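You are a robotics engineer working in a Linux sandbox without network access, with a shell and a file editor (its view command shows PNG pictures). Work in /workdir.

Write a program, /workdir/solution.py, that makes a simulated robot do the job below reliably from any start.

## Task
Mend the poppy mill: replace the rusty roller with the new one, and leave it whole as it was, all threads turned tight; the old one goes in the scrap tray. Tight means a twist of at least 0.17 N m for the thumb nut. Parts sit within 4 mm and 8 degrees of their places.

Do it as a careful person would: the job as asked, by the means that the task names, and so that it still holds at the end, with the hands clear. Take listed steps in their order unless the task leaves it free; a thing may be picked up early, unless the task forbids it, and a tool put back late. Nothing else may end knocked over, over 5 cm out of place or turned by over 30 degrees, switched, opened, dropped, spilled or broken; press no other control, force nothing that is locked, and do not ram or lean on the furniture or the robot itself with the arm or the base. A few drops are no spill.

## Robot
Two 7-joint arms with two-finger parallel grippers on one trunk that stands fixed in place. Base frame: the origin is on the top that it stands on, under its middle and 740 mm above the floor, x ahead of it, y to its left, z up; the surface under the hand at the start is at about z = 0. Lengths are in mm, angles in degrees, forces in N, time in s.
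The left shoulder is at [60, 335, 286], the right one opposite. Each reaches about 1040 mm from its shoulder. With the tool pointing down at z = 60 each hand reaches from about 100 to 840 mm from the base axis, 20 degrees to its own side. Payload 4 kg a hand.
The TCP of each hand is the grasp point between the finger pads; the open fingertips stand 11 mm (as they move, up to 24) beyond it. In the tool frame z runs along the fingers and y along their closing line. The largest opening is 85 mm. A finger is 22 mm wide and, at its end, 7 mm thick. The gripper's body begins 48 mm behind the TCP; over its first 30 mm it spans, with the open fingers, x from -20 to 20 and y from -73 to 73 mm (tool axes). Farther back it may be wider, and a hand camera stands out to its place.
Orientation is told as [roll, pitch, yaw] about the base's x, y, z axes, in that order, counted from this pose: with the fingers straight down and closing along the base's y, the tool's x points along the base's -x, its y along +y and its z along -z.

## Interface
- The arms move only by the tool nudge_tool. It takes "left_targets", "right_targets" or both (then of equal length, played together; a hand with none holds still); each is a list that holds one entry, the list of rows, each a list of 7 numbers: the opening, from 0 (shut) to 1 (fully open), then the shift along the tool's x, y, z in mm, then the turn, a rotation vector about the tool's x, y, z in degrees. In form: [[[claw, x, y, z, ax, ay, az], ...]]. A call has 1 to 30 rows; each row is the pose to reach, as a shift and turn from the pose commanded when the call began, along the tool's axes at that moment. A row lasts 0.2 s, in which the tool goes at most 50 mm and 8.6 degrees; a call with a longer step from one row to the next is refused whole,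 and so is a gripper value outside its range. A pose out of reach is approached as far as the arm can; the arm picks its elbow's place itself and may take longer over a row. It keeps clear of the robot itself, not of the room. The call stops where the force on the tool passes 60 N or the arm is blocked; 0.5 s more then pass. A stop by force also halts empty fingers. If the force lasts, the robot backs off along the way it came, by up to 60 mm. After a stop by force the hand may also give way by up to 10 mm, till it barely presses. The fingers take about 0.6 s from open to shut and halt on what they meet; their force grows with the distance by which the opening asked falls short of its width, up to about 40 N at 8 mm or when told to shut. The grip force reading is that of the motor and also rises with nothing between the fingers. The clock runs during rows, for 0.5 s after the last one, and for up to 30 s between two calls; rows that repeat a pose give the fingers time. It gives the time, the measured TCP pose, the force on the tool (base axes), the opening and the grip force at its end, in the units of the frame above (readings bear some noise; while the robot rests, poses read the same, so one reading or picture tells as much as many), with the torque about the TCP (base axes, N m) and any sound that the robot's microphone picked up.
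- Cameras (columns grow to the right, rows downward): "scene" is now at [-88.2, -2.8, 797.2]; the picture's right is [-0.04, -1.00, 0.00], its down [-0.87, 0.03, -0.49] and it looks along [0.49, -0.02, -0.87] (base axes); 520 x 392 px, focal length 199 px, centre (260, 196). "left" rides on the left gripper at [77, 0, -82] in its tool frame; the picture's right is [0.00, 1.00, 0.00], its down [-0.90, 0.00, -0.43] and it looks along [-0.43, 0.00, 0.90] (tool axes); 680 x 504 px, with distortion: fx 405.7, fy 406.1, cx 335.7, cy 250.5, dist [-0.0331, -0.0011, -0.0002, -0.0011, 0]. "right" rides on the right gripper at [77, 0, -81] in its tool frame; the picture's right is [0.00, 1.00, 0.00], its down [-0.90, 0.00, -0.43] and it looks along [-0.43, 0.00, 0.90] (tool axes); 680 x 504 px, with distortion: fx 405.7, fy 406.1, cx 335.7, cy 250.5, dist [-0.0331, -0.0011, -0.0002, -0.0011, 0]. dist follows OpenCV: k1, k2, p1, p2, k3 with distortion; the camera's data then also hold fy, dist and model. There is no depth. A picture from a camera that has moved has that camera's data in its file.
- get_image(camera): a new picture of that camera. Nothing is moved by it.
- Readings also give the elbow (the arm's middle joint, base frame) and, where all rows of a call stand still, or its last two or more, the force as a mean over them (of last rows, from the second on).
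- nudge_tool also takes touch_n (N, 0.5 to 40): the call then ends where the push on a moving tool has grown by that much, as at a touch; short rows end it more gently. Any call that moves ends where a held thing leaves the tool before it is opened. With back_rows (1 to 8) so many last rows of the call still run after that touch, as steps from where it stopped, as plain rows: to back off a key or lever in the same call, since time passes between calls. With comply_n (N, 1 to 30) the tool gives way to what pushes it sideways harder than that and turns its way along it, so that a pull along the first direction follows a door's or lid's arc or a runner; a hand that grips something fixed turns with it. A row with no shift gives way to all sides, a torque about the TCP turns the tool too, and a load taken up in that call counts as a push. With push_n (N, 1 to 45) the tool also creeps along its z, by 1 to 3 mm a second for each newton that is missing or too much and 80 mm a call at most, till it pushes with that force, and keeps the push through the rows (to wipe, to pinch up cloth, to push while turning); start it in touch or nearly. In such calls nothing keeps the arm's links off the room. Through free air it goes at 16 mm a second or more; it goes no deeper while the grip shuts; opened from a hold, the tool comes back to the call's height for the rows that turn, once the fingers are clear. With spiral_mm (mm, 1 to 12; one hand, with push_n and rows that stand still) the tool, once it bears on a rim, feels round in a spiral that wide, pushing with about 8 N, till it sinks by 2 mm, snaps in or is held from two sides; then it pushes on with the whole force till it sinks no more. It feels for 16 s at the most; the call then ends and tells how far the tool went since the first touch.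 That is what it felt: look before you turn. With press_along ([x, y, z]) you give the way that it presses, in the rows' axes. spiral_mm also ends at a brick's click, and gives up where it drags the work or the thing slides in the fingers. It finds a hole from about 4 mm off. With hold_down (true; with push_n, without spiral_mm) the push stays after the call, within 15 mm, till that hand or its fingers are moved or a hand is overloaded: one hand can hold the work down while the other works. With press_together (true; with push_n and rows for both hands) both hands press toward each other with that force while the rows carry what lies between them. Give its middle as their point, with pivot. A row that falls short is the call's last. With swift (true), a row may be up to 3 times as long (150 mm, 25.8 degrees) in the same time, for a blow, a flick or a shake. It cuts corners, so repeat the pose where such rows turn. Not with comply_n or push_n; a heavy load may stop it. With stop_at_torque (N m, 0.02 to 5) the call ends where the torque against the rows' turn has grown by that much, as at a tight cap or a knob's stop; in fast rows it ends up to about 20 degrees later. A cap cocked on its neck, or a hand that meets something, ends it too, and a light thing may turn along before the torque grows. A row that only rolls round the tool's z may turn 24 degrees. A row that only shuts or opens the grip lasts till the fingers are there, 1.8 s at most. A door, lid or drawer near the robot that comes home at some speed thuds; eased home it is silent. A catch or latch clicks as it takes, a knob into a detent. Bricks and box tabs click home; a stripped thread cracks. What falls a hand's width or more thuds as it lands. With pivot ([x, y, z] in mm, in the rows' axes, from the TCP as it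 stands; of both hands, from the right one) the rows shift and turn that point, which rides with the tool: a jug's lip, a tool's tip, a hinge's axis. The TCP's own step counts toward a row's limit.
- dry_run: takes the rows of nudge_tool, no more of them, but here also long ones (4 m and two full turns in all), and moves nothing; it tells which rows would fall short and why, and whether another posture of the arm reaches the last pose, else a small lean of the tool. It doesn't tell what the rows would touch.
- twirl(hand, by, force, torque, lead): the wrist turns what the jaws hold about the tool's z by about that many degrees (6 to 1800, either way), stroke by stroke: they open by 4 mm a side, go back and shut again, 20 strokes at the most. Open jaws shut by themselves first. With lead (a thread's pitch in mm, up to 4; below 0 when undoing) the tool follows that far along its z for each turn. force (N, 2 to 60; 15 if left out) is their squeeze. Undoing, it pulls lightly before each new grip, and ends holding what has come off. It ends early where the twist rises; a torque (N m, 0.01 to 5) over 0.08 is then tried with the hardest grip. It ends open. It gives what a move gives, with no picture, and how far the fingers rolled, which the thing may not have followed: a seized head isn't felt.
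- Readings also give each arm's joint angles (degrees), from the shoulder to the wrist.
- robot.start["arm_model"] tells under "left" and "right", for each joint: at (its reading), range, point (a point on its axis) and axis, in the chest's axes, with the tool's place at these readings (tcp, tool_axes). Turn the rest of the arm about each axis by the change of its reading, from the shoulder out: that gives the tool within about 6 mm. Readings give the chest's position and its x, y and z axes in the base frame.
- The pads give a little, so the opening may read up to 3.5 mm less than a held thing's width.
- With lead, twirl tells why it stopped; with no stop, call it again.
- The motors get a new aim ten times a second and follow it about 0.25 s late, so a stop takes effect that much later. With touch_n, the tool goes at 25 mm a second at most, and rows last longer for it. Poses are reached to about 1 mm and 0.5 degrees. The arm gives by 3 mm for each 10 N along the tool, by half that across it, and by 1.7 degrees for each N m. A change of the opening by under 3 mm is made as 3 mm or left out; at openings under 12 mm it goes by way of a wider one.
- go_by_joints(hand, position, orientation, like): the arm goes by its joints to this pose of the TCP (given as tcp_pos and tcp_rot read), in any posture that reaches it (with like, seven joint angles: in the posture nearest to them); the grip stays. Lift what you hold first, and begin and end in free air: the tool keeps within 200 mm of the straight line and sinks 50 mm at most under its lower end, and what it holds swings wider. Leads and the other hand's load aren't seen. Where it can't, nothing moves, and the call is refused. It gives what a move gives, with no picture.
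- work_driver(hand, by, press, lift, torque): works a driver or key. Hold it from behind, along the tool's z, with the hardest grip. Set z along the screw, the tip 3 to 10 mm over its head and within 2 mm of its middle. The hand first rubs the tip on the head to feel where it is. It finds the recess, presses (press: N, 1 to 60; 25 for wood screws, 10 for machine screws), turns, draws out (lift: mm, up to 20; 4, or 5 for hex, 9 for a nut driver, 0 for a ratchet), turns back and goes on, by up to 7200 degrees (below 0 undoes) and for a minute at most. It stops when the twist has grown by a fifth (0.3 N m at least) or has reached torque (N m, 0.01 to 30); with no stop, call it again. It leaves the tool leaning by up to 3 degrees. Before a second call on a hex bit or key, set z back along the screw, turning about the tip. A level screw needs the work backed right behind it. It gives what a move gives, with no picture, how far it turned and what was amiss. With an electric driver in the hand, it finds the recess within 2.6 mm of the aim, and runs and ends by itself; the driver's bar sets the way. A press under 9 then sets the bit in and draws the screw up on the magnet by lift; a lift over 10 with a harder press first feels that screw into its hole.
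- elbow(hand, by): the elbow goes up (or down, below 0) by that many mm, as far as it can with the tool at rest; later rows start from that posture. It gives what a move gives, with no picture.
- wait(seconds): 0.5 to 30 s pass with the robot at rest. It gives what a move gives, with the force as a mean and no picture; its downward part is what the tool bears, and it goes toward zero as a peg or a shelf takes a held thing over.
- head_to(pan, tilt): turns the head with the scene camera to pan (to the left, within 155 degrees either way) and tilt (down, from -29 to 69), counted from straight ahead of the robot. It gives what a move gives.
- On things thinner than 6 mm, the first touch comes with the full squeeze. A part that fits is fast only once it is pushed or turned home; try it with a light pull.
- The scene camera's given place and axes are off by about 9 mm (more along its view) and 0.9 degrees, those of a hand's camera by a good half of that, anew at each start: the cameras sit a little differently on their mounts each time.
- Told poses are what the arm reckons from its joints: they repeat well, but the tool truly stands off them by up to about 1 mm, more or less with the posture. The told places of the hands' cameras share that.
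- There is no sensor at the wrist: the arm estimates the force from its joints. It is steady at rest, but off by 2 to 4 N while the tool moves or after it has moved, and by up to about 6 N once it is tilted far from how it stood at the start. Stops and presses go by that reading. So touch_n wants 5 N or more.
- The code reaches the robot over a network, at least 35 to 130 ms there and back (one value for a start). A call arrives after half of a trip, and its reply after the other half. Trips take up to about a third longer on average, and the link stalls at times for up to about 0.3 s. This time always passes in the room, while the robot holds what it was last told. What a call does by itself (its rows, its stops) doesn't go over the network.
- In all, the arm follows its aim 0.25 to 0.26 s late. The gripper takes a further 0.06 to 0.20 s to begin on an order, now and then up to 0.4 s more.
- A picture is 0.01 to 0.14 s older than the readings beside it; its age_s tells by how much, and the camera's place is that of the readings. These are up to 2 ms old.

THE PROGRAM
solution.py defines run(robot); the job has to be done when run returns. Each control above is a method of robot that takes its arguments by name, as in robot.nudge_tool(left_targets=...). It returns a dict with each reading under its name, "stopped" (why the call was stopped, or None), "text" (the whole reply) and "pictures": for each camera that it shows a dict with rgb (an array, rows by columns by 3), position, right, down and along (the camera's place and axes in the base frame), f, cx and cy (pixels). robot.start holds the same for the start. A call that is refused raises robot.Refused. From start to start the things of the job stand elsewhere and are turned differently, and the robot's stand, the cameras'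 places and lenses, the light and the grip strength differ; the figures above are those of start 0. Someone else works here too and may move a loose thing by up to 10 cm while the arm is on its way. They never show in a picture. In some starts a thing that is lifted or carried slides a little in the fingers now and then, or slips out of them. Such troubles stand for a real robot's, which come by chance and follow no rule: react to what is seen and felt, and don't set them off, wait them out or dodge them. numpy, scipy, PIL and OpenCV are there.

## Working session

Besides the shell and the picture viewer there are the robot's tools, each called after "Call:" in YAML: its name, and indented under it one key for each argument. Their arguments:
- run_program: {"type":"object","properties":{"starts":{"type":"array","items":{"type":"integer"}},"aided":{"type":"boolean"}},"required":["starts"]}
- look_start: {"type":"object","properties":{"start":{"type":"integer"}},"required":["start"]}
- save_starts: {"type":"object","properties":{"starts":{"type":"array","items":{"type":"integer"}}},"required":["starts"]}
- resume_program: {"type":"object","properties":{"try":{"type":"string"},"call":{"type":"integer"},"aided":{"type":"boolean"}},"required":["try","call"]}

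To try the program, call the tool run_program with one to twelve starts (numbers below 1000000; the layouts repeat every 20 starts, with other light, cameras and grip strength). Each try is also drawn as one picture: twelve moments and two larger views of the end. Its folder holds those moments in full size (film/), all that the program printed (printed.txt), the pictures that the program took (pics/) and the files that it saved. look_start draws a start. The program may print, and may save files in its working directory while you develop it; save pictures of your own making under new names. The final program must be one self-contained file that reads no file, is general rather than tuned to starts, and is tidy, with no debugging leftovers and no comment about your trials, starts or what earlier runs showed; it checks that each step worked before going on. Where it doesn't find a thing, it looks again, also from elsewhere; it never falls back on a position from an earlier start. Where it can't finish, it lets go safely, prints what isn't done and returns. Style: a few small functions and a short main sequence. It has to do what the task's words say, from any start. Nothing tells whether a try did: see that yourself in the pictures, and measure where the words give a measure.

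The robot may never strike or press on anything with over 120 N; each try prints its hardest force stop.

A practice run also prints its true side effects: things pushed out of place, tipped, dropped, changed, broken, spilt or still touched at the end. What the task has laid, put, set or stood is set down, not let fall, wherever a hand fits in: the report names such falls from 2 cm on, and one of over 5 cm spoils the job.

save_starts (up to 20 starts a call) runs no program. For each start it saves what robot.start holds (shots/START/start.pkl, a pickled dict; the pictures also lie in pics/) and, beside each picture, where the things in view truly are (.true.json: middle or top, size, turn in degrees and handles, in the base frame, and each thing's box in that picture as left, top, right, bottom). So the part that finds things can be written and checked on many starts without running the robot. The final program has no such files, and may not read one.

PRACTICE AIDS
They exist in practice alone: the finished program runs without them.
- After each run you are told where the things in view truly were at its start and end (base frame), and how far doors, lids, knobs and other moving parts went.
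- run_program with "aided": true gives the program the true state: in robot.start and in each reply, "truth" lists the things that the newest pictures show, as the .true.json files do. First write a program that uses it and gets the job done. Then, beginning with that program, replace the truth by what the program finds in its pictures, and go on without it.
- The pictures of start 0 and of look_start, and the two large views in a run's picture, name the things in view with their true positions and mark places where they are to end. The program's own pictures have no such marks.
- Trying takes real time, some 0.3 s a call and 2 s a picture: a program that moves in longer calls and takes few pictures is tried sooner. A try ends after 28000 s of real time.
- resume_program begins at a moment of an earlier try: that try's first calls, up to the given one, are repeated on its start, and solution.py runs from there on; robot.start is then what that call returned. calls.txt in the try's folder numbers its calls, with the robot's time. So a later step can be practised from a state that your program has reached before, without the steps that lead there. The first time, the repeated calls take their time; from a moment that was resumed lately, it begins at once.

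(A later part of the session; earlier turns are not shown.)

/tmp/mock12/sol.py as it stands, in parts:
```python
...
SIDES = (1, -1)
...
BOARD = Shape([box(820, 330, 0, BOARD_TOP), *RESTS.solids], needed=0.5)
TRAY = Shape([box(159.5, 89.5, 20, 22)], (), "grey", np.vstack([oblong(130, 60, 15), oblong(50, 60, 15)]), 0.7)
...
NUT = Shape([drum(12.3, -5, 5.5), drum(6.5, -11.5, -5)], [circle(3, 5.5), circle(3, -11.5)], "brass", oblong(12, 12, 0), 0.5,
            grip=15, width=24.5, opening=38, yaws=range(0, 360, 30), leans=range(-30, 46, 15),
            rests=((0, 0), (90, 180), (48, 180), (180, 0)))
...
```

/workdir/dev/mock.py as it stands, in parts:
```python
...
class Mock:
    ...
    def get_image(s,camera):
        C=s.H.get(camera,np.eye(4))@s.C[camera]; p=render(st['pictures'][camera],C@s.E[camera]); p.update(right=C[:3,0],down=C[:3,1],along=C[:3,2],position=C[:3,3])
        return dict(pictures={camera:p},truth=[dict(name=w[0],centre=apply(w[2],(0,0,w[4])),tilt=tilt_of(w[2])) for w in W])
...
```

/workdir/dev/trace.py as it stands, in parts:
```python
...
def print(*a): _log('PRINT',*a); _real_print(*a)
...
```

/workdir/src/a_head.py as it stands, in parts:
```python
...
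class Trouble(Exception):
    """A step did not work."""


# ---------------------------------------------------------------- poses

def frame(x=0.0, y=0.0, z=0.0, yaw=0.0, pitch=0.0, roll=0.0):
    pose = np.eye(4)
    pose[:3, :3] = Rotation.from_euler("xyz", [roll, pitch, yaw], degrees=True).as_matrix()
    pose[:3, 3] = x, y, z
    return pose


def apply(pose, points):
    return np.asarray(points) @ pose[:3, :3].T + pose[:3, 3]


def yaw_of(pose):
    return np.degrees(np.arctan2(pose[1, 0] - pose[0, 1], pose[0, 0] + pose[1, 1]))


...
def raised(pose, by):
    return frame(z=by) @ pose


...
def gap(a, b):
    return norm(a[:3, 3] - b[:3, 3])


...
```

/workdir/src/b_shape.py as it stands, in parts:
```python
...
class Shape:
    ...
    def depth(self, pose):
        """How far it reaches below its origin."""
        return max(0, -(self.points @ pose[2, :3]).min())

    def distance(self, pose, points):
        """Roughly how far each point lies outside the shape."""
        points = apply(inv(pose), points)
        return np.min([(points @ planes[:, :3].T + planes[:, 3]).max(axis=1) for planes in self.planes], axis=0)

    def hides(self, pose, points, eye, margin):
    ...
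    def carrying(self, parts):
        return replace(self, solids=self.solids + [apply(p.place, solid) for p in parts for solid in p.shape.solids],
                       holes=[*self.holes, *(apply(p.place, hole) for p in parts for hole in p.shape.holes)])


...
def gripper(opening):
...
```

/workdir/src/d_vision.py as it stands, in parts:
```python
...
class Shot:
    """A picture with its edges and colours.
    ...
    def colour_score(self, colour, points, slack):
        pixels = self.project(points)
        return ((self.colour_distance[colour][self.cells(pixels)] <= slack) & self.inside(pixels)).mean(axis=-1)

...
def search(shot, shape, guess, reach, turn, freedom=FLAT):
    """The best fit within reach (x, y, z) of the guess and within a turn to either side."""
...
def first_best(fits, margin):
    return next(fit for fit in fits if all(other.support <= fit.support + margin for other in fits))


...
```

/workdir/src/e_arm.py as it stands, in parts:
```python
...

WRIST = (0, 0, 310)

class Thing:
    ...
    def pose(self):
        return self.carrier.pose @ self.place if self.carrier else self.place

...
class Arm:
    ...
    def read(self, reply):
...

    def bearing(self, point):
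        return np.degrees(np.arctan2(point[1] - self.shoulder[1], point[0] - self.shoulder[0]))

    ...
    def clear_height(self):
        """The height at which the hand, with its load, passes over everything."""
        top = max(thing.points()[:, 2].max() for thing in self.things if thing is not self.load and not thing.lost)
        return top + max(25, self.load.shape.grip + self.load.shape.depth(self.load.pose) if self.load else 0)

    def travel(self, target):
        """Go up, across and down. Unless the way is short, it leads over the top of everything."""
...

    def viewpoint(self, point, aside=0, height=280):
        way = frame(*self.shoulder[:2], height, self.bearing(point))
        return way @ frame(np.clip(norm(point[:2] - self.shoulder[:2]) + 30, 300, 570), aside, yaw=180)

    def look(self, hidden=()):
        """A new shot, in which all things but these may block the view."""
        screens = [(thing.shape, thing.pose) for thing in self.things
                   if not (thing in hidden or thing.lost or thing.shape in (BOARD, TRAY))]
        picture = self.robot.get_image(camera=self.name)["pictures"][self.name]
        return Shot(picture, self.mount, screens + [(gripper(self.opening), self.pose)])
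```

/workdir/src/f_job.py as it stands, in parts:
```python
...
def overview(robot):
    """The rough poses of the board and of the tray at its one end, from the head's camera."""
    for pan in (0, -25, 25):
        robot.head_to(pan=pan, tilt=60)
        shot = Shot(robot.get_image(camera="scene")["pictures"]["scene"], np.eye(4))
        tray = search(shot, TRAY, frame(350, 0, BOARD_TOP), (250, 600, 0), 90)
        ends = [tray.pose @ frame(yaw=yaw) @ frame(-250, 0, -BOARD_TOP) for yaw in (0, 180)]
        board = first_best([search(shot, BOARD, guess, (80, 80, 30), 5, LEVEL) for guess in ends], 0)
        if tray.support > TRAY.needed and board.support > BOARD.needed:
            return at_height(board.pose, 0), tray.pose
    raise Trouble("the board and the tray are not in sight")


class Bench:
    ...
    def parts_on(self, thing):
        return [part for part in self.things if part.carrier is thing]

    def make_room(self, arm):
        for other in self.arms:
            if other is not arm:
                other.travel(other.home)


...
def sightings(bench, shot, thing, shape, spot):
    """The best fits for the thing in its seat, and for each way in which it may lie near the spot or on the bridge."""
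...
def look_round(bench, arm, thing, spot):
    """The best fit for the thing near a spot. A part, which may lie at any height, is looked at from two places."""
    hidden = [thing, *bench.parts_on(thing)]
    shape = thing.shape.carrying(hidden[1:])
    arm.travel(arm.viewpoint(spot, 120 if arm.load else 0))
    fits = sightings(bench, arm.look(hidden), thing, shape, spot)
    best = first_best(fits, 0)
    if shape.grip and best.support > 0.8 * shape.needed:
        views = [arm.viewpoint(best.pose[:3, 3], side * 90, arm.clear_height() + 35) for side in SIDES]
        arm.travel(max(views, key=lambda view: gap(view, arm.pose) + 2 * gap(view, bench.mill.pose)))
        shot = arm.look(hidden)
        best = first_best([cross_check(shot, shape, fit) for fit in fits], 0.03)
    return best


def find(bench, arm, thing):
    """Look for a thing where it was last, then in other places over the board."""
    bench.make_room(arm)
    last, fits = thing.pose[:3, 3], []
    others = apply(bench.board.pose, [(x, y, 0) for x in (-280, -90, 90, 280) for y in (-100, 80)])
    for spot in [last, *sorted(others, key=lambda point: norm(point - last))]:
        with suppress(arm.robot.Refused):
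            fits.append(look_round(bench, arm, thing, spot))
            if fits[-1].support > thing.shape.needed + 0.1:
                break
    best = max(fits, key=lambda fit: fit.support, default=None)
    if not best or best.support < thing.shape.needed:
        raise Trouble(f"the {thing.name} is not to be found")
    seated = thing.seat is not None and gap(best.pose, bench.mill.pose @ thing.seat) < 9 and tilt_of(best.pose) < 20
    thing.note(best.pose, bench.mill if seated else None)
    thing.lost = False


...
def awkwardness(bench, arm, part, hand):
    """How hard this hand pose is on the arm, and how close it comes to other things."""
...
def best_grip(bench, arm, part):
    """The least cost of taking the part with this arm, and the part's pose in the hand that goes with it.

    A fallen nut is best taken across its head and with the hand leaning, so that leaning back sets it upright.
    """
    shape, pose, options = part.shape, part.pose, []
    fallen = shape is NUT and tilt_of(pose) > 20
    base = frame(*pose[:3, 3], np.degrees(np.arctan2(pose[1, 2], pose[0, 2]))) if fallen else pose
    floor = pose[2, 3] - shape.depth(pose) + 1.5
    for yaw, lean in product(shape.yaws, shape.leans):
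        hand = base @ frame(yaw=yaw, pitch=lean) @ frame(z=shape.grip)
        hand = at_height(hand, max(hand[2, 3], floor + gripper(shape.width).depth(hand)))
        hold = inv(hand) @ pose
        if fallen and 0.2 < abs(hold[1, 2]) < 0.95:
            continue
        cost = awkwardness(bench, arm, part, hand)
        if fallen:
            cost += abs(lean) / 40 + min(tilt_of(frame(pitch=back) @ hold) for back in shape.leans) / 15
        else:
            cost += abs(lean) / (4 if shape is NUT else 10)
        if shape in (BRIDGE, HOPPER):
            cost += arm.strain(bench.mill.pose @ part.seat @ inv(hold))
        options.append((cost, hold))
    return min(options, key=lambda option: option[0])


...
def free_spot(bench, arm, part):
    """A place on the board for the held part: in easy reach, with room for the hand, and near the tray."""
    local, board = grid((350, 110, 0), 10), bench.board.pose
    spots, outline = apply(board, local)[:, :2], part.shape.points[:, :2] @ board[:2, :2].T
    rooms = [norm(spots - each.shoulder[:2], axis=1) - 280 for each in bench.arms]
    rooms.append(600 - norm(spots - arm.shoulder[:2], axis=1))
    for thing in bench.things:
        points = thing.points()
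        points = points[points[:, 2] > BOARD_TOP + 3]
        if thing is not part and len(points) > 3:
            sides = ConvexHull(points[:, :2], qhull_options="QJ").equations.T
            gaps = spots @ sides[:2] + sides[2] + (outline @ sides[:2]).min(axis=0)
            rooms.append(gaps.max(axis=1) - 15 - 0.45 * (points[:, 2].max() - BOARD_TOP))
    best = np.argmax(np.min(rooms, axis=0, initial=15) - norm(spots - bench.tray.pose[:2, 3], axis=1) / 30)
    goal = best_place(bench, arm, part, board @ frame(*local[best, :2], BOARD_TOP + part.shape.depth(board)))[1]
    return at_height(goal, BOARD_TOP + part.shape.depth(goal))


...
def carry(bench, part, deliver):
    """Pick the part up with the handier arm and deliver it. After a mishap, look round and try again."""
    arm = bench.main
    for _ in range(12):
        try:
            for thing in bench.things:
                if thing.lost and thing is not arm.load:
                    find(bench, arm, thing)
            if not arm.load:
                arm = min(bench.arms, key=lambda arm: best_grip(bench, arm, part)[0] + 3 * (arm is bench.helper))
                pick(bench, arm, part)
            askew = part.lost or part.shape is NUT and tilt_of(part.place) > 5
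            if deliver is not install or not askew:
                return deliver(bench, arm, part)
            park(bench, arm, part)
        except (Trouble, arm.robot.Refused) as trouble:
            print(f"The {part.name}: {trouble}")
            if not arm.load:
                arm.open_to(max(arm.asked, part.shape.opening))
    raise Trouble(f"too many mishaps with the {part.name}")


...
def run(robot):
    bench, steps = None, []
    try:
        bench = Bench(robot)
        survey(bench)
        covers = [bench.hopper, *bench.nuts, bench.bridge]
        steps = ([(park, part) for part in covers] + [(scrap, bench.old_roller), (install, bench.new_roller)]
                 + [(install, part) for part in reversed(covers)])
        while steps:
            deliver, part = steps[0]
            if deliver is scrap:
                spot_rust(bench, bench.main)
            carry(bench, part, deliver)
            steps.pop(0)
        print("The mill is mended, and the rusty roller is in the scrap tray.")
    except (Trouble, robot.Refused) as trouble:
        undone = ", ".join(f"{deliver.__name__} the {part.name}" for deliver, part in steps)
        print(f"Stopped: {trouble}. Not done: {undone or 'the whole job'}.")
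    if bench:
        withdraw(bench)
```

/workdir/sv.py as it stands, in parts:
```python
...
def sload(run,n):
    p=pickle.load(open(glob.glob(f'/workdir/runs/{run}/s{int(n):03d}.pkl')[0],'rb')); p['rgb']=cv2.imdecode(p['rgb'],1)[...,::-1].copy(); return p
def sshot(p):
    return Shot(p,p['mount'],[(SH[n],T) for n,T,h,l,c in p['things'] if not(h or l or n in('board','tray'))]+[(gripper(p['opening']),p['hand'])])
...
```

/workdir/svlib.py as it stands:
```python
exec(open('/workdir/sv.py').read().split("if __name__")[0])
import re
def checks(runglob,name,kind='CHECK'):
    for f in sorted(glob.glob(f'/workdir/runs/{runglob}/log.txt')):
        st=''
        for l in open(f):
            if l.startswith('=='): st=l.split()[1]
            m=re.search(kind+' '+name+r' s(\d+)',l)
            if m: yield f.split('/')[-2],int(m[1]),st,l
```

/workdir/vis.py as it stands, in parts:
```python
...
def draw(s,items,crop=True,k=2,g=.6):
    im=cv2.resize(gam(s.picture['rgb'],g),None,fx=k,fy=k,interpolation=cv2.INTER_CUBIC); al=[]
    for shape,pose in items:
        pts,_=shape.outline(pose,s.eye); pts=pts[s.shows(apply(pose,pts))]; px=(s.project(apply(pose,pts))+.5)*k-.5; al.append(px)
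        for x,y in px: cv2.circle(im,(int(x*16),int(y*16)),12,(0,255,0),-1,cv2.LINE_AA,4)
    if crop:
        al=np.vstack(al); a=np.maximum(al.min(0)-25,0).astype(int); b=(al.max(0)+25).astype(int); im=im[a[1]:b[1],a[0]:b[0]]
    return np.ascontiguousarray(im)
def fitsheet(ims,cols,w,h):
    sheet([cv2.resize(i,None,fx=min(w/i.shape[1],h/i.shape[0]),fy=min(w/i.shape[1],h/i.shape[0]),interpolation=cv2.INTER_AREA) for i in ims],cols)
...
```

```bash
cd /workdir && nproc && free -g | head -2 && time (for n in 0 1 2 3 4 5 6 7; do (timeout 550 python3 dev/mock.py $n $((n+11)) > /tmp/m$n.out 2>&1 &) ; done; sleep 5; while pgrep -f dev/mock.py >/dev/null; do sleep 3; if [ $SECONDS -gt 560 ]; then break; fi; done); for n in 0 1 2 3 4 5 6 7; do echo "--- $n"; grep -h FAULT /tmp/mock$n/log.txt | tr '\n' ';'; echo; cut -c1-300 /tmp/m$n.out; done
```

```text
2
               total        used        free      shared  buff/cache   available
Mem:               3           0           3           0           0           3
--- 0

--- 1

--- 2

--- 3

--- 4

--- 5

--- 6

--- 7

real	0m8.093s
user	0m0.010s
sys	0m0.008s
```

```bash
cd /workdir && which pgrep; for i in $(seq 1 110); do c=$(grep -l END /tmp/m[0-7].out | wc -l); [ $c -ge 8 ] && break; sleep 5; done; for n in 0 1 2 3 4 5 6 7; do echo "--- $n"; grep -h FAULT /tmp/mock$n/log.txt | tr '\n' ';'; echo; cut -c1-300 /tmp/m$n.out; done
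```

```text
/sbin/pgrep
--- 0
FAULT moved roller;FAULT moved roller;
The new roller: the new roller is not where it was
The mill is mended, and the rusty roller is in the scrap tray.
0 END [('bridge', '-0 0 68 -0'), ('hopper', '0 0 83 -0'), ('mb nut', '41 0 104 111'), ('mb nut', '-41 0 104 111'), ('roller', '-0 -18 62 90')] rusty 0 0 21 90
--- 1
FAULT moved roller;FAULT moved roller;FAULT moved thumb nut;
The new roller: the new roller is not where it was
The new roller: the new roller is not to be found
The new roller: the new roller is not to be found
The new roller: the new roller is not to be found
The new roller: the new roller is not to be found
The new roller: the new roller is not to be found
The new roller: the new roller is not to be found
The new roller: the new roller is not to be found
The new roller: the new roller is not to be found
The new roller: the new roller is not to be found
The new roller: the new roller is not to be found
The new roller: the new roller is not to be found
Stopped: too many mishaps with the new roller. Not done: install the new roller, install the bridge, install the thumb nut, install the thumb nut, install the hopper.
1 END [('bridge', '-196 21 0 -29'), ('hopper', '263 -39 0 -29'), ('mb nut', '-159 -57 12 61'), ('mb nut', '-100 146 12 59'), ('roller', '-306 195 17 77')] rusty 0 0 21 90
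--- 2
FAULT slip thumb nut;FAULT slip thumb nut;FAULT moved thumb nut;FAULT slip thumb nut;FAULT moved thumb nut;FAULT moved thumb nut;
sol.py:941: UserWarning: Gimbal lock detected. Setting third angle to zero since it is not possible to uniquely determine all angles.
  find(bench, arm, thing)
sol.py:832: UserWarning: Gimbal lock detected. Setting third angle to zero since it is not possible to uniquely determine all angles.
  check(bench, arm, part)
sol.py:839: UserWarning: Gimbal lock detected. Setting third angle to zero since it is not possible to uniquely determine all angles.
  check(bench, arm, part, 3)
The thumb nut: it slipped out of the fingers
The thumb nut: it slipped out of the fingers
The thumb nut: the thumb nut is not where it was
The thumb nut: the thumb nut is not where it was
The thumb nut: the thumb nut is not where it was
The thumb nut: it slipped out of the fingers
The thumb nut: the thumb nut is not where it was
The thumb nut: the thumb nut is not where it was
The thumb nut: the thumb nut is not where it was
The thumb nut: the thumb nut is not where it was
The thumb nut: the thumb nut is not to be found
The thumb nut: the thumb nut is not to be found
Stopped: too many mishaps with the thumb nut. Not done: park the thumb nut, park the thumb nut, park the bridge, scrap the rusty roller, install the new roller, install the bridge, install the thumb nut, install the thumb nut, install the hopper.
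2 END [('bridge', '0 0 68 0'), ('hopper', '333 -16 0 -33'), ('mb nut', '58 -26 12 1'), ('mb nut', '-41 0 104 0'), ('roller', '-173 146 17 -118')] rusty -283 -71 62 123
--- 3
FAULT moved poppy hopper;FAULT slip bearing bridge;FAULT moved roller;FAULT slip thumb nut;FAULT slip thumb nut;FAULT moved thumb nut;FAULT slip thumb nut;FAULT slip thumb nut;
sol.py:941: UserWarning: Gimbal lock detected. Setting third angle to zero since it is not possible to uniquely determine all angles.
  find(bench, arm, thing)
sol.py:832: UserWarning: Gimbal lock detected. Setting third angle to zero since it is not possible to uniquely determine all angles.
  check(bench, arm, part)
sol.py:839: UserWarning: Gimbal lock detected. Setting third angle to zero since it is not possible to uniquely determine all angles.
  check(bench, arm, part, 3)
The bridge: it did not come up with the hand
The new roller: the new roller is not where it was
The thumb nut: it slipped out of the fingers
The thumb nut: it did not come up with the hand
The thumb nut: the thumb nut is not where it was
The thumb nut: it slipped out of the fingers
The thumb nut: it did not come up with the hand
The hopper: the hopper is not where it was
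The mill is mended, and the rusty roller is in the scrap tray.
3 END [('bridge', '-0 0 68 0'), ('hopper', '0 -0 83 0'), ('mb nut', '41 0 104 69'), ('mb nut', '-41 -0 104 69'), ('roller', '0 -17 62 90')] rusty 0 0 21 90
--- 4
FAULT slip thumb nut;FAULT moved bearing bridge;FAULT moved thumb nut;
sol.py:941: UserWarning: Gimbal lock detected. Setting third angle to zero since it is not possible to uniquely determine all angles.
  find(bench, arm, thing)
sol.py:832: UserWarning: Gimbal lock detected. Setting third angle to zero since it is not possible to uniquely determine all angles.
  check(bench, arm, part)
sol.py:839: UserWarning: Gimbal lock detected. Setting third angle to zero since it is not possible to uniquely determine all angles.
  check(bench, arm, part, 3)
The thumb nut: it did not come up with the hand
The bridge: the bridge is not where it was
The thumb nut: the thumb nut is not where it was
The mill is mended, and the rusty roller is in the scrap tray.
4 END [('bridge', '-0 0 68 0'), ('hopper', '0 0 83 0'), ('mb nut', '41 0 104 100'), ('mb nut', '-41 0 104 -90'), ('roller', '0 -17 62 90')] rusty 0 0 21 90
--- 5
FAULT moved poppy hopper;FAULT slip thumb nut;FAULT moved roller;FAULT moved roller;FAULT slip roller;FAULT moved roller;FAULT slip roller;FAULT slip thumb nut;FAULT slip thumb nut;FAULT moved thumb nut;
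sol.py:941: UserWarning: Gimbal lock detected. Setting third angle to zero since it is not possible to uniquely determine all angles.
  find(bench, arm, thing)
sol.py:832: UserWarning: Gimbal lock detected. Setting third angle to zero since it is not possible to uniquely determine all angles.
  check(bench, arm, part)
sol.py:839: UserWarning: Gimbal lock detected. Setting third angle to zero since it is not possible to uniquely determine all angles.
  check(bench, arm, part, 3)
The thumb nut: it did not come up with the hand
The new roller: the new roller is not where it was
The new roller: it did not come up with the hand
The new roller: the new roller is not where it was
The new roller: it slipped out of the fingers
The thumb nut: it slipped out of the fingers
The thumb nut: it slipped out of the fingers
The thumb nut: the thumb nut is not where it was
The hopper: the hopper is not where it was
The mill is mended, and the rusty roller is in the scrap tray.
5 END [('bridge', '-0 0 68 0'), ('hopper', '-0 0 83 0'), ('mb nut', '41 0 104 84'), ('mb nut', '-41 0 104 84'), ('roller', '0 -17 62 -90')] rusty -0 -0 21 90
--- 6
FAULT moved roller;FAULT moved poppy hopper;FAULT slip bearing bridge;FAULT slip thumb nut;FAULT slip thumb nut;FAULT slip thumb nut;FAULT moved poppy hopper;
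sol.py:941: UserWarning: Gimbal lock detected. Setting third angle to zero since it is not possible to uniquely determine all angles.
  find(bench, arm, thing)
sol.py:832: UserWarning: Gimbal lock detected. Setting third angle to zero since it is not possible to uniquely determine all angles.
  check(bench, arm, part)
sol.py:839: UserWarning: Gimbal lock detected. Setting third angle to zero since it is not possible to uniquely determine all angles.
  check(bench, arm, part, 3)
The bridge: it slipped out of the fingers
The thumb nut: it slipped out of the fingers
The thumb nut: it slipped out of the fingers
The thumb nut: it did not come up with the hand
The hopper: the hopper is not where it was
The mill is mended, and the rusty roller is in the scrap tray.
6 END [('bridge', '-0 0 68 0'), ('hopper', '-0 0 83 0'), ('mb nut', '41 0 104 108'), ('mb nut', '-41 0 104 150'), ('roller', '-0 -17 62 -90')] rusty -0 0 21 90
--- 7
FAULT moved roller;FAULT moved thumb nut;FAULT moved roller;FAULT slip poppy hopper;
The new roller: the new roller is not where it was
The thumb nut: the thumb nut is not where it was
The hopper: it did not come up with the hand
The mill is mended, and the rusty roller is in the scrap tray.
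7 END [('bridge', '0 0 68 -0'), ('hopper', '0 -0 83 -0'), ('mb nut', '41 0 104 106'), ('mb nut', '-41 -0 104 106'), ('roller', '0 -18 62 90')] rusty -0 0 21 90
```

```bash
cd /workdir && grep -n "FAULT\|FIND new\|CHECK new" /tmp/mock1/log.txt | cut -c1-260 | head -12; grep -n "FAULT\|FIND thumb\|CHECK thumb" /tmp/mock2/log.txt | cut -c1-230 | sed -n 1,40p
```

```text
20:   FIND new roller s7 86 x85 at 343.0 276.9 30.9 -142.0 0.0 0.0 moved -72.6 18.5 -0.1 -52.2 ERR 0.0 0.1 -0.1 cpu1.5
227:   CHECK new roller s37 93 at 342.9 276.9 30.9 -142.1 0.0 0.0 moved 0.0 -0.0 0.0 -0.1 ERR 0.1 -0.0 -0.1 cpu0.5
228:FAULT moved roller
230:FAULT moved roller
232:   CHECK new roller s38 02 at 342.9 276.9 30.9 -142.1 0.0 0.0 moved 0.0 0.0 0.0 -0.0 ERR 34.1 18.1 9.0 cpu0.6
241:FAULT moved thumb nut
249:   FIND new roller s48 00 01 07 03 00 23 39 18 x19 x13 13 09 15 09 07 15 09 19 11 17 at 342.9 276.9 30.9 -142.1 0.0 0.0 moved 0.0 0.0 0.0 -0.0 ERR 20.4 34.0 -0.1 cpu14.7
260:   FIND new roller s57 00 01 09 03 00 18 30 27 13 19 15 11 07 16 12 18 11 17 at 342.9 276.9 30.9 -142.1 0.0 0.0 moved 0.0 0.0 0.0 -0.0 ERR 20.4 34.0 -0.1 cpu12.9
271:   FIND new roller s66 00 02 07 04 00 23 30 28 12 19 16 09 06 12 17 19 12 17 at 342.9 276.9 30.9 -142.1 0.0 0.0 moved 0.0 0.0 0.0 -0.0 ERR 20.4 34.0 -0.1 cpu11.5
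282:   FIND new roller s75 00 02 08 04 00 26 27 29 12 15 15 09 06 16 11 20 11 18 at 342.9 276.9 30.9 -142.1 0.0 0.0 moved 0.0 0.0 0.0 -0.0 ERR 20.4 34.0 -0.1 cpu11.1
293:   FIND new roller s84 00 02 07 03 00 23 31 18 13 18 15 11 08 16 09 20 11 18 at 342.9 276.9 30.9 -142.1 0.0 0.0 moved 0.0 0.0 0.0 -0.0 ERR 20.4 34.0 -0.1 cpu11.4
304:   FIND new roller s93 00 02 11 04 00 24 28 18 13 17 15 10 07 12 10 17 11 18 at 342.9 276.9 30.9 -142.1 0.0 0.0 moved 0.0 0.0 0.0 -0.0 ERR 20.4 34.0 -0.1 cpu11.4
65:   CHECK thumb nut s20 97 at 303.4 -71.4 117.5 -57.0 0.0 0.0 moved 0.1 0.0 0.0 0.0 ERR -0.0 0.0 0.0 cpu0.4
68:   CHECK thumb nut s21 98 at 303.3 -71.4 117.5 -57.0 0.0 0.0 moved -0.0 -0.1 0.0 -0.0 ERR 0.0 -0.0 0.0 cpu0.4
111:FAULT slip thumb nut
120:   FIND thumb nut s23 13 35 70 38 36 28 48 38 18 x00 x42 x76 x50 x38 x12 x21 x15 x10 at 205.7 -88.8 26.3 0.0 90.0 65.1 moved -87.7 -46.2 -171.7 0.0 ERR -0.1 -0.0 -0.0 tilt90/90 cpu6.8
125:   CHECK thumb nut s24 76 at 205.8 -88.8 26.3 0.0 90.0 65.4 moved 0.0 0.1 0.1 -0.0 ERR 0.1 -0.0 -0.0 cpu0.4
128:   CHECK thumb nut s25 79 at 205.7 -88.8 26.3 0.0 90.0 65.1 moved 0.0 -0.1 -0.1 0.0 ERR -0.0 0.0 -0.0 cpu0.4
132:FAULT slip thumb nut
141:   FIND thumb nut s27 08 51 82 55 52 25 41 41 23 x00 x49 x81 x61 x46 x08 x20 x15 x08 at 218.5 -83.4 26.3 0.0 90.0 83.5 moved 171.0 13.9 0.4 -0.0 ERR -0.1 -0.0 0.0 tilt90/90 cpu7.3
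146:   CHECK thumb nut s28 88 at 218.4 -83.7 26.3 0.0 90.0 83.1 moved 0.0 -0.1 0.3 0.0 ERR 0.1 0.2 0.0 cpu0.6
149:   CHECK thumb nut s29 00 at 218.4 -83.7 26.3 0.0 90.0 83.1 moved 0.0 0.0 0.0 0.0 ERR 0.1 0.2 0.0 cpu0.6
155:   FIND thumb nut s31 07 47 81 61 41 35 40 38 31 x00 x49 x79 x63 x41 x14 x29 x14 x11 at 218.5 -83.4 26.3 0.0 90.0 83.3 moved 0.0 0.1 -0.2 0.0 ERR -0.1 -0.0 0.0 tilt90/90 cpu7.4
160:   CHECK thumb nut s32 86 at 218.4 -83.7 26.3 0.0 90.0 82.5 moved 0.0 -0.1 0.2 0.0 ERR 0.1 0.2 0.0 cpu0.6
163:   CHECK thumb nut s33 00 at 218.4 -83.7 26.3 0.0 90.0 82.5 moved 0.0 0.0 0.0 -0.0 ERR 0.1 0.2 0.0 cpu0.6
169:   FIND thumb nut s35 10 45 80 58 41 35 39 42 27 x11 x48 x78 x61 x44 x15 x23 x17 x09 at 218.5 -83.5 26.3 0.0 90.0 83.2 moved 0.0 0.1 -0.2 0.0 ERR -0.0 0.0 0.0 tilt90/90 cpu6.9
174:   CHECK thumb nut s36 90 at 218.5 -83.8 26.3 0.0 90.0 83.2 moved 0.0 -0.1 0.3 0.0 ERR 0.0 0.3 0.0 cpu0.6
176:FAULT moved thumb nut
178:   CHECK thumb nut s37 00 at 218.5 -83.8 26.3 0.0 90.0 83.2 moved 0.0 -0.0 0.0 -0.0 ERR 22.7 -23.8 0.0 cpu0.5
188:   FIND thumb nut s41 07 60 79 52 54 34 42 42 34 x08 x00 x00 x41 x38 x09 x12 x12 x07 10 38 75 42 37 31 36 32 21 x13 x42 x76 x33 x32 x11 x09 x12 x08 at 243.8 -104.6 26.3 0.0 90.0 83.3 moved 0.0 22.7 23.8 -0.0 ERR -0.0 -0.0 0.0 
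194:   CHECK thumb nut s42 77 at 243.9 -104.6 26.3 0.0 90.0 83.4 moved 0.0 0.1 -0.0 -0.0 ERR 0.1 0.0 -0.1 cpu0.4
197:   CHECK thumb nut s43 79 at 244.1 -104.7 26.3 0.0 90.0 83.4 moved 0.0 0.1 0.0 0.0 ERR 0.2 -0.0 -0.1 cpu0.3
201:FAULT slip thumb nut
211:   FIND thumb nut s45 10 88 45 64 57 33 48 48 29 x05 x93 x26 x53 x57 x11 x15 x09 x09 at 235.1 -93.1 25.5 -83.4 0.0 0.0 moved 170.6 -7.6 -12.5 -90.0 ERR 0.0 0.0 0.0 tilt0/0 cpu5.3
215:FAULT moved thumb nut
217:   CHECK thumb nut s46 09 at 235.1 -93.1 25.5 -83.4 0.0 0.0 moved 0.0 0.0 0.0 0.0 ERR -4.9 20.8 0.0 cpu0.5
224:   FIND thumb nut s48 07 85 43 69 48 32 42 38 31 x00 x91 x23 x57 x43 x11 x09 x09 x11 at 251.5 -106.9 25.5 -83.5 0.0 0.0 moved 15.6 14.7 0.0 -0.1 ERR -0.0 0.1 0.0 tilt0/0 cpu5.5
229:   CHECK thumb nut s49 00 at 251.5 -106.9 25.5 -83.5 0.0 0.0 moved 0.0 0.0 0.0 0.0 ERR -0.0 0.1 0.0 cpu0.3
235:   FIND thumb nut s51 08 98 48 68 39 29 50 31 33 x08 x96 x21 x70 x38 x10 x11 x14 x14 at 251.4 -106.8 25.5 -83.6 0.0 0.0 moved -0.0 -0.1 0.0 -0.1 ERR 0.0 -0.0 0.0 tilt0/0 cpu5.3
240:   CHECK thumb nut s52 00 at 251.4 -106.8 25.5 -83.6 0.0 0.0 moved -0.0 -0.0 0.0 -0.0 ERR 0.0 -0.0 0.0 cpu0.3
246:   FIND thumb nut s54 09 95 46 70 44 29 51 36 33 x08 x96 x22 x73 x41 x12 x13 x10 x13 at 251.4 -106.8 25.5 -83.8 0.0 0.0 moved -0.0 -0.0 0.0 -0.2 ERR 0.0 -0.0 0.0 tilt0/0 cpu5.5
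251:   CHECK thumb nut s55 00 at 251.4 -106.8 25.5 -83.8 0.0 0.0 moved 0.0 -0.0 0.0 0.0 ERR 0.0 -0.0 0.0 cpu0.4
256:FAULT moved thumb nut
278:   FIND thumb nut s69 08 91 45 68 49 28 49 31 34 x07 x10 x00 x00 x00 x10 x11 x16 x13 23 03 49 13 07 27 41 30 27 x15 x07 x33 x13 x11 x14 x21 x12 x11 10 03 03 03 03 25 51 16 10 x11 x04 x04 x04 x03 x15 x25 x20 x00 08 08 58 24 00 
301:   FIND thumb nut s82 08 01 27 07 00 07 30 34 07 21 03 49 13 03 27 43 37 27 x14 x06 x32 x22 x06 x13 x20 x13 x12 10 02 03 04 03 26 50 31 12 x12 x03 x03 x05 x03 x16 x24 x00 x00 08 08 58 22 00 50 32 31 12 x05 x00 x00 x00 x00 x00 
```

```bash
cd /workdir && python3 - <<'E'
import re
def sub(f,a,b):
    s=open(f).read(); assert s.count(a)==1,(f,a,s.count(a)); open(f,'w').write(s.replace(a,b))
sub('src/a_head.py','''    """A step did not work."""
''','''    """A step did not work."""


class Impasse(Exception):
    """Trying again would not help."""
''')
sub('src/e_arm.py','WRIST = (0, 0, 310)','WRIST, EYE = (0, 0, 310), (-77, 0, 82)')
sub('src/e_arm.py','''    def viewpoint(self, point, aside=0, height=280):
        way = frame(*self.shoulder[:2], height, self.bearing(point))
        return way @ frame(np.clip(norm(point[:2] - self.shoulder[:2]) + 30, 300, 570), aside, yaw=180)
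''','''    def viewpoint(self, point, aside=0, beyond=30, height=280):
        way = frame(*self.shoulder[:2], height, self.bearing(point))
        return way @ frame(np.clip(self.distance(point) + beyond, 300, 600), aside, yaw=180)
''')
sub('src/e_arm.py','''    def bearing(self, point):
''','''    def distance(self, points):
        return norm(points[..., :2] - self.shoulder[:2], axis=-1)

    def bearing(self, point):
''')
sub('src/e_arm.py','''    def look(self, hidden=()):
        """A new shot, in which all things but these may block the view."""
        screens = [(thing.shape, thing.pose) for thing in self.things
                   if not (thing in hidden or thing.lost or thing.shape in (BOARD, TRAY))]
        picture = self.robot.get_image(camera=self.name)["pictures"][self.name]
        return Shot(picture, self.mount, screens + [(gripper(self.opening), self.pose)])
''','''    def screens(self, sought):
        """The shapes, with their poses, that may block the view of the things sought."""
        return [(thing.shape, thing.pose) for thing in self.things
                if not (thing in sought or thing.lost or thing.shape in (BOARD, TRAY))]

    def blindness(self, hand, part, pose):
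        """The share of a part in this pose that other things would hide from the hand's camera."""
        points, eye = apply(pose, part.shape.points[::8]), apply(hand, EYE)
        return np.any([shape.hides(at, points, eye, 0) for shape, at in self.screens([part])], axis=0).mean()

    def look(self, sought=()):
        picture = self.robot.get_image(camera=self.name)["pictures"][self.name]
        return Shot(picture, self.mount, self.screens(sought) + [(gripper(self.opening), self.pose)])
''')
sub('src/f_job.py','''    hidden = [thing, *bench.parts_on(thing)]
    shape = thing.shape.carrying(hidden[1:])
    arm.travel(arm.viewpoint(spot, 120 if arm.load else 0))
    fits = sightings(bench, arm.look(hidden), thing, shape, spot)
    best = first_best(fits, 0)
    if shape.grip and best.support > 0.8 * shape.needed:
        views = [arm.viewpoint(best.pose[:3, 3], side * 90, arm.clear_height() + 35) for side in SIDES]
        arm.travel(max(views, key=lambda view: gap(view, arm.pose) + 2 * gap(view, bench.mill.pose)))
        shot = arm.look(hidden)
''','''    sought = [thing, *bench.parts_on(thing)]
    shape = thing.shape.carrying(sought[1:])
    if arm.distance(spot) > 600:
        arm = min(bench.arms, key=lambda arm: arm.distance(spot))
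    bench.make_room(arm)
    arm.travel(arm.viewpoint(spot, 120 if arm.load else 0))
    fits = sightings(bench, arm.look(sought), thing, shape, spot)
    best = first_best(fits, 0)
    if shape.grip and best.support > 0.8 * shape.needed:
        views = [arm.viewpoint(best.pose[:3, 3], aside, beyond, arm.clear_height() + 35)
                 for beyond in (30, -40) for aside in (90, -90)]
        arm.travel(min(views, key=lambda view: arm.blindness(view, thing, best.pose)))
        shot = arm.look(sought)
''')
sub('src/f_job.py','''    bench.make_room(arm)
    last, fits''','''    last, fits''')
sub('src/f_job.py','raise Trouble(f"the {thing.name} is not to be found")','raise Impasse(f"the {thing.name} is not to be found")')
sub('src/f_job.py','raise Trouble("the board and the tray are not in sight")','raise Impasse("the board and the tray are not in sight")')
sub('src/f_job.py','raise Trouble(f"too many','raise Impasse(f"too many')
sub('src/f_job.py','except (Trouble, robot.Refused) as trouble:\n        undone','except (Trouble, Impasse, robot.Refused) as trouble:\n        undone')
sub('src/f_job.py','''        cost = awkwardness(bench, arm, part, hand)
''','''        cost = awkwardness(bench, arm, part, hand) + (0 if part.carrier else 6 * arm.blindness(hand, part, pose) ** 2)
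''')
sub('src/f_job.py','''    rooms = [norm(spots - each.shoulder[:2], axis=1) - 280 for each in bench.arms]
    rooms.append(600 - norm(spots - arm.shoulder[:2], axis=1))
''','''    rooms = [600 - arm.distance(spots)] + [each.distance(spots) - 280 for each in bench.arms]
''')
E
cat vis.py t_nut.py t_brass.py | head -120
```

```text
import os; os.environ['OMP_NUM_THREADS']='1'; os.environ['OPENBLAS_NUM_THREADS']='1'
import glob,pickle,time
for f in sorted(glob.glob('/workdir/src/[a-d]_*.py')): exec(open(f).read())
from pk import sheet,gam,load
np.set_printoptions(precision=2,suppress=True,linewidth=170)
DOWN=np.diag([-1.,1,-1])
def pics(run,tag): return [dict(pickle.load(open(f,'rb')),file=f) for f in sorted(glob.glob(f'/workdir/runs/{run}/v*_{tag}.pkl'))]
def hand(p):
    H=np.eye(4); H[:3,:3]=p['R']@DOWN; H[:3,3]=p['p']; return H
def shot(p,mount=np.eye(4),scr=()): return Shot(p,mount,[(gripper(p['opening']),hand(p)),*scr])
def tru(p,name,dz): return [frame(*(np.array(t['centre'])-[0,0,dz]),t['yaw']) for t in p['truth'] if t['name']==name and 'centre' in t]
def six(T): return np.r_[T[:3,3],Rotation.from_matrix(T[:3,:3]).as_euler('xyz',degrees=True)[::-1]]
def draw(s,items,crop=True,k=2,g=.6):
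    im=cv2.resize(gam(s.picture['rgb'],g),None,fx=k,fy=k,interpolation=cv2.INTER_CUBIC); al=[]
    for shape,pose in items:
        pts,_=shape.outline(pose,s.eye); pts=pts[s.shows(apply(pose,pts))]; px=(s.project(apply(pose,pts))+.5)*k-.5; al.append(px)
        for x,y in px: cv2.circle(im,(int(x*16),int(y*16)),12,(0,255,0),-1,cv2.LINE_AA,4)
    if crop:
        al=np.vstack(al); a=np.maximum(al.min(0)-25,0).astype(int); b=(al.max(0)+25).astype(int); im=im[a[1]:b[1],a[0]:b[0]]
    return np.ascontiguousarray(im)
def fitsheet(ims,cols,w,h):
    sheet([cv2.resize(i,None,fx=min(w/i.shape[1],h/i.shape[0]),fy=min(w/i.shape[1],h/i.shape[0]),interpolation=cv2.INTER_AREA) for i in ims],cols)
KINDS={'poppy mill stand':(STAND,51.7,0),'bearing bridge':(BRIDGE,12,0),'thumb nut':(NUT,-3,0),'poppy hopper':(HOPPER,43.7,0),'roller':(STEEL_ROLLER,0,90),'rusty roller':(RUSTY_ROLLER,0,90),'scrap tray':(TRAY,11,0)}
def world(p):
    return [(n,sh,T@frame(yaw=a)) for n,(sh,dz,a) in KINDS.items() for T in tru(p,n,dz)]
exec(open('/workdir/svlib.py').read())
C=list(checks('011_*','thumb nut'))[::3]
def cone(rt,zt,rb,zb,rh=3.1): return Shape([np.vstack([circle(rb,zb),circle(rt,zt)]),drum(6.5,0,7)],[circle(rh,17)],spin=YAW)
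V={'old':NUT,'cham':Shape([np.vstack([drum(11.5,6,17),drum(12.3,7,16)]),drum(6.5,0,7)],[circle(3.1,17)],spin=YAW)}
for a in [(11.5,17,12.3,6.8),(11.7,17,12.3,6.8),(11.9,17,12.3,6.8),(11.7,17,12.0,6.8),(11.7,16.7,12.2,7),(11.4,16.6,12.2,7),(12.1,16.3,12.1,7)]: V[str(a)]=cone(*a)
R={k:[] for k in V}
for run,n,st,l in C:
    p=sload(run,n); s=sshot(p); T=[T for nm,T,h,l,c in p['things'] if h][0]
    tt=[t for t in p['truth'] if t['name']=='thumb nut' and norm(np.array(t['centre'])-apply(T,(0,0,8.5)))<3 and t['tilt']<2]
    if not tt: continue
    z=tt[0]['foot_top_z'][0]; T=frame(*tt[0]['centre'][:2],z,yaw_of(p['hand']))
    for k,sh in V.items():
        a=Fit(s,sh,T,FLAT); b=Fit(s,sh,a.pose,LEVEL); c=Fit(s,sh,b.pose,ASLANT)
        R[k].append([a.support,b.support-a.support,c.support-a.support,*six(inv(T)@a.pose)[:2],six(inv(T)@b.pose)[2],six(inv(T)@c.pose)[4]])
for k,v in R.items(): v=np.array(v); print('%-24s'%k,len(v),v.mean(0),v.std(0)[3:],'min',v[:,0].min().round(2))
exec(open('/workdir/svlib.py').read())
def brass(rgb):
    rgb=cv2.GaussianBlur(np.float32(rgb)/255,(0,0),1.5); r,g,b=rgb.transpose(2,0,1)+0.02
    wood=np.median((b/g)[(r>g)&(g>b)&(g>.25)])
    return b/g/wood,g/r,g,wood
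rows=[]
for run in sorted(glob.glob('runs/01[01]_*')):
    run=run[5:]; v=[]
    for n in (12,14,19,23,24):
        try: p=sload(run,n)
        except IndexError: continue
        q,gr,g,w=brass(p['rgb']); s=Shot.__new__(Shot); s.picture=p; s.camera=np.vstack([np.transpose([p[k] for k in('right','down','along','position')]),[0,0,0,1]])@p['mount']
        if n<19: continue
        for t in p['truth']:
            if t['name']=='thumb nut':
                px=s.project(np.array(t['centre'])+circle(7.5,5)).astype(int)
                if (px>0).all() and (px<(679,503)).all(): v.append([np.median(a[px[:,1],px[:,0]]) for a in(q,gr,g)])
        bg=np.percentile(q[(gr>.6)],[1.5,5])
    v=np.array(v); print(run[-3:],'wood%.2f'%w,'nut q',v[:,0].min().round(2),v[:,0].max().round(2),'g/r',v[:,1].min().round(2),v[:,1].max().round(2),'bg',bg,end='\n' if len(rows)%2 else ' || '); rows.append(0)
```

```bash
cd /workdir && cat > t_nut2.py <<'E'
exec(open('/workdir/svlib.py').read())
def old(p):
    p['things']=[(n,T@frame(z=11.5) if n=='thumb nut' else T,h,l,c) for n,T,h,l,c in p['things']]; return p
import collections
R=collections.defaultdict(list)
for run,n,st,l in list(checks('01[01]_*','thumb nut'))[::2]:
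    p=old(sload(run,n)); s=sshot(p); T=[T for nm,T,h,l,c in p['things'] if h][0]
    tt=[t for t in p['truth'] if t['name']=='thumb nut' and norm(np.array(t['centre'])-apply(T,(0,0,-3)))<3 and t['tilt']<2]
    if not tt: continue
    T=frame(*tt[0]['centre'][:2],tt[0]['foot_top_z'][0]+11.5,yaw_of(p['hand']))
    f=search(s,NUT,T@frame(1,-1),(10,10,0),6)
    R[run[-3:]].append([f.support,s.colour_score('brass',apply(T,NUT.spots),2),*six(inv(T)@f.pose)[:2],(s.colour_distance['brass']==0).mean()])
for k,v in R.items(): v=np.array(v); print(k,len(v),'sup',v[:,0].min().round(2),v[:,0].mean().round(2),'col',v[:,1].min(),'err',v[:,2:4].mean(0),abs(v[:,2:4]).max(0),'mask',v[:,4].mean().round(2))
E
time python3 t_nut2.py
```

```text
200 1 sup 0.87 0.87 col 1.0 err [0.16 0.35] [0.16 0.35] mask 0.02
201 4 sup 0.74 0.84 col 1.0 err [-0.59  0.2 ] [1.07 0.52] mask 0.02
202 4 sup 0.78 0.85 col 1.0 err [-0.4   0.35] [1.09 0.62] mask 0.05
203 4 sup 0.81 0.85 col 1.0 err [0.44 0.31] [0.62 0.99] mask 0.02
204 3 sup 0.87 0.91 col 1.0 err [ 0.41 -0.  ] [0.93 0.43] mask 0.03
205 3 sup 0.8 0.87 col 1.0 err [-0.31 -0.14] [0.59 0.56] mask 0.03
206 4 sup 0.85 0.89 col 0.75 err [0.47 0.04] [0.8  0.41] mask 0.03
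207 3 sup 0.81 0.86 col 1.0 err [-0.14 -0.24] [0.48 0.66] mask 0.02
210 4 sup 0.74 0.84 col 1.0 err [-0.54  0.4 ] [0.86 0.78] mask 0.02
212 5 sup 0.79 0.84 col 1.0 err [-0.44  0.15] [0.93 0.39] mask 0.03
214 4 sup 0.71 0.78 col 0.75 err [0.62 0.54] [0.91 0.9 ] mask 0.02
218 4 sup 0.77 0.84 col 1.0 err [ 1.2  -0.69] [1.41 1.2 ] mask 0.02
208 11 sup 0.66 0.85 col 1.0 err [-1.05 -0.7 ] [1.72 1.16] mask 0.02
209 12 sup 0.75 0.84 col 1.0 err [ 0.48 -0.01] [1.35 0.82] mask 0.02
211 12 sup 0.72 0.86 col 1.0 err [0.31 0.36] [0.92 0.66] mask 0.03
213 9 sup 0.77 0.86 col 0.75 err [0.9  0.04] [1.28 0.98] mask 0.02
215 1 sup 0.95 0.95 col 1.0 err [-0.12  0.33] [0.12 0.33] mask 0.01
216 7 sup 0.66 0.86 col 0.75 err [-0.33  0.01] [0.82 0.36] mask 0.02
217 20 sup 0.72 0.85 col 1.0 err [0.01 0.64] [0.8  1.68] mask 0.03
219 6 sup 0.0 0.71 col 1.0 err [0.27 0.06] [1. 1.] mask 0.03
220 19 sup 0.77 0.85 col 1.0 err [-0.38  0.04] [1.2  0.72] mask 0.02
223 12 sup 0.73 0.87 col 1.0 err [ 0.07 -0.4 ] [0.68 0.75] mask 0.02
232 9 sup 0.74 0.83 col 0.75 err [-0.17 -0.38] [0.62 1.11] mask 0.02
238 9 sup 0.72 0.83 col 1.0 err [-0.15 -0.19] [0.72 0.64] mask 0.02
real	1m7.858s
user	1m1.816s
sys	0m0.884s
```

```bash
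cd /workdir && cat > t_fall.py <<'E'
exec(open('/workdir/svlib.py').read())
def old(p):
    p['things']=[(n,T@frame(z=11.5) if n=='thumb nut' else T,h,l,c) for n,T,h,l,c in p['things']]; return p
ims=[]
for run,ns in (('011_start215',range(21,28)),('011_start219',range(25,30)),('011_start216',(55,))):
  for n in ns:
    p=old(sload(run,n)); s=sshot(p); H=[T for nm,T,h,l,c in p['things'] if h and nm=='thumb nut']
    if not H: continue
    others=[T for nm,T,h,l,c in p['things'] if not h and nm=='thumb nut']; B=[T for nm,T,h,l,c in p['things'] if nm=='bridge'][0]
    tt=[t for t in p['truth'] if t['name']=='thumb nut' and norm(t['centre']-others[0][:3,3])>8]
    if not tt or p['hand'][2,3]<200: continue
    fits=[]; t0=time.process_time()
    for point,reach in (((*H[0][:2,3],14),170),(apply(B,(0,0,24)),56)):
        for tilt,turn in NUT.rests:
            pose=frame(*point,0,tilt); fits.append(search(s,NUT,raised(pose,NUT.depth(pose)),(reach,reach,0),turn))
    b=first_best(fits,0)
    print(run[-3:],n,'true',tt[0]['centre'],tt[0]['tilt'],' '.join('%02.0f/%d'%(100*f.support,norm(apply(f.pose,(0,0,-3))-tt[0]['centre'])) for f in fits),'cpu%.1f'%(time.process_time()-t0))
    ims.append(draw(s,[(NUT,b.pose)],k=4))
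fitsheet(ims,5,260,260)
E
time python3 t_fall.py
```

```text
215 21 true [189.0, 29.0, 27.0] 90 50/5 70/1 59/296 49/6 39/96 40/151 48/95 37/94 cpu4.2
215 22 true [189.0, 29.0, 27.0] 90 37/8 61/1 47/5 47/4 32/95 39/100 39/101 42/95 cpu4.6
215 23 true [189.0, 29.0, 27.0] 90 35/312 22/295 59/297 27/297 47/144 44/143 29/148 20/133 cpu4.2
215 24 true [189.0, 29.0, 27.0] 90 70/4 60/4 75/4 42/5 25/112 40/115 51/109 25/109 cpu3.6
215 25 true [189.0, 29.0, 27.0] 90 11/11 35/9 28/7 12/8 00/118 00/119 00/118 00/118 cpu1.7
215 26 true [189.0, 29.0, 27.0] 90 50/6 69/4 54/3 54/5 60/137 41/148 53/142 09/143 cpu3.7
215 27 true [189.0, 29.0, 27.0] 90 74/5 64/7 80/6 61/8 43/118 51/117 60/119 44/115 cpu4.5
219 25 true [366.0, 70.0, 119.0] 90 29/115 45/111 24/166 00/97 64/4 69/6 73/3 52/6 cpu3.5
219 26 true [366.0, 70.0, 119.0] 90 30/117 42/114 35/115 51/115 63/5 69/0 62/6 52/7 cpu4.4
219 27 true [366.0, 70.0, 119.0] 90 00/97 00/93 00/95 00/97 55/5 69/20 59/6 43/6 cpu2.9
216 55 true [394.0, -89.0, 23.0] 0 81/1 45/3 69/6 57/1 00/157 00/162 00/160 00/157 cpu3.1
real	0m47.245s
user	0m43.070s
sys	0m0.222s
```

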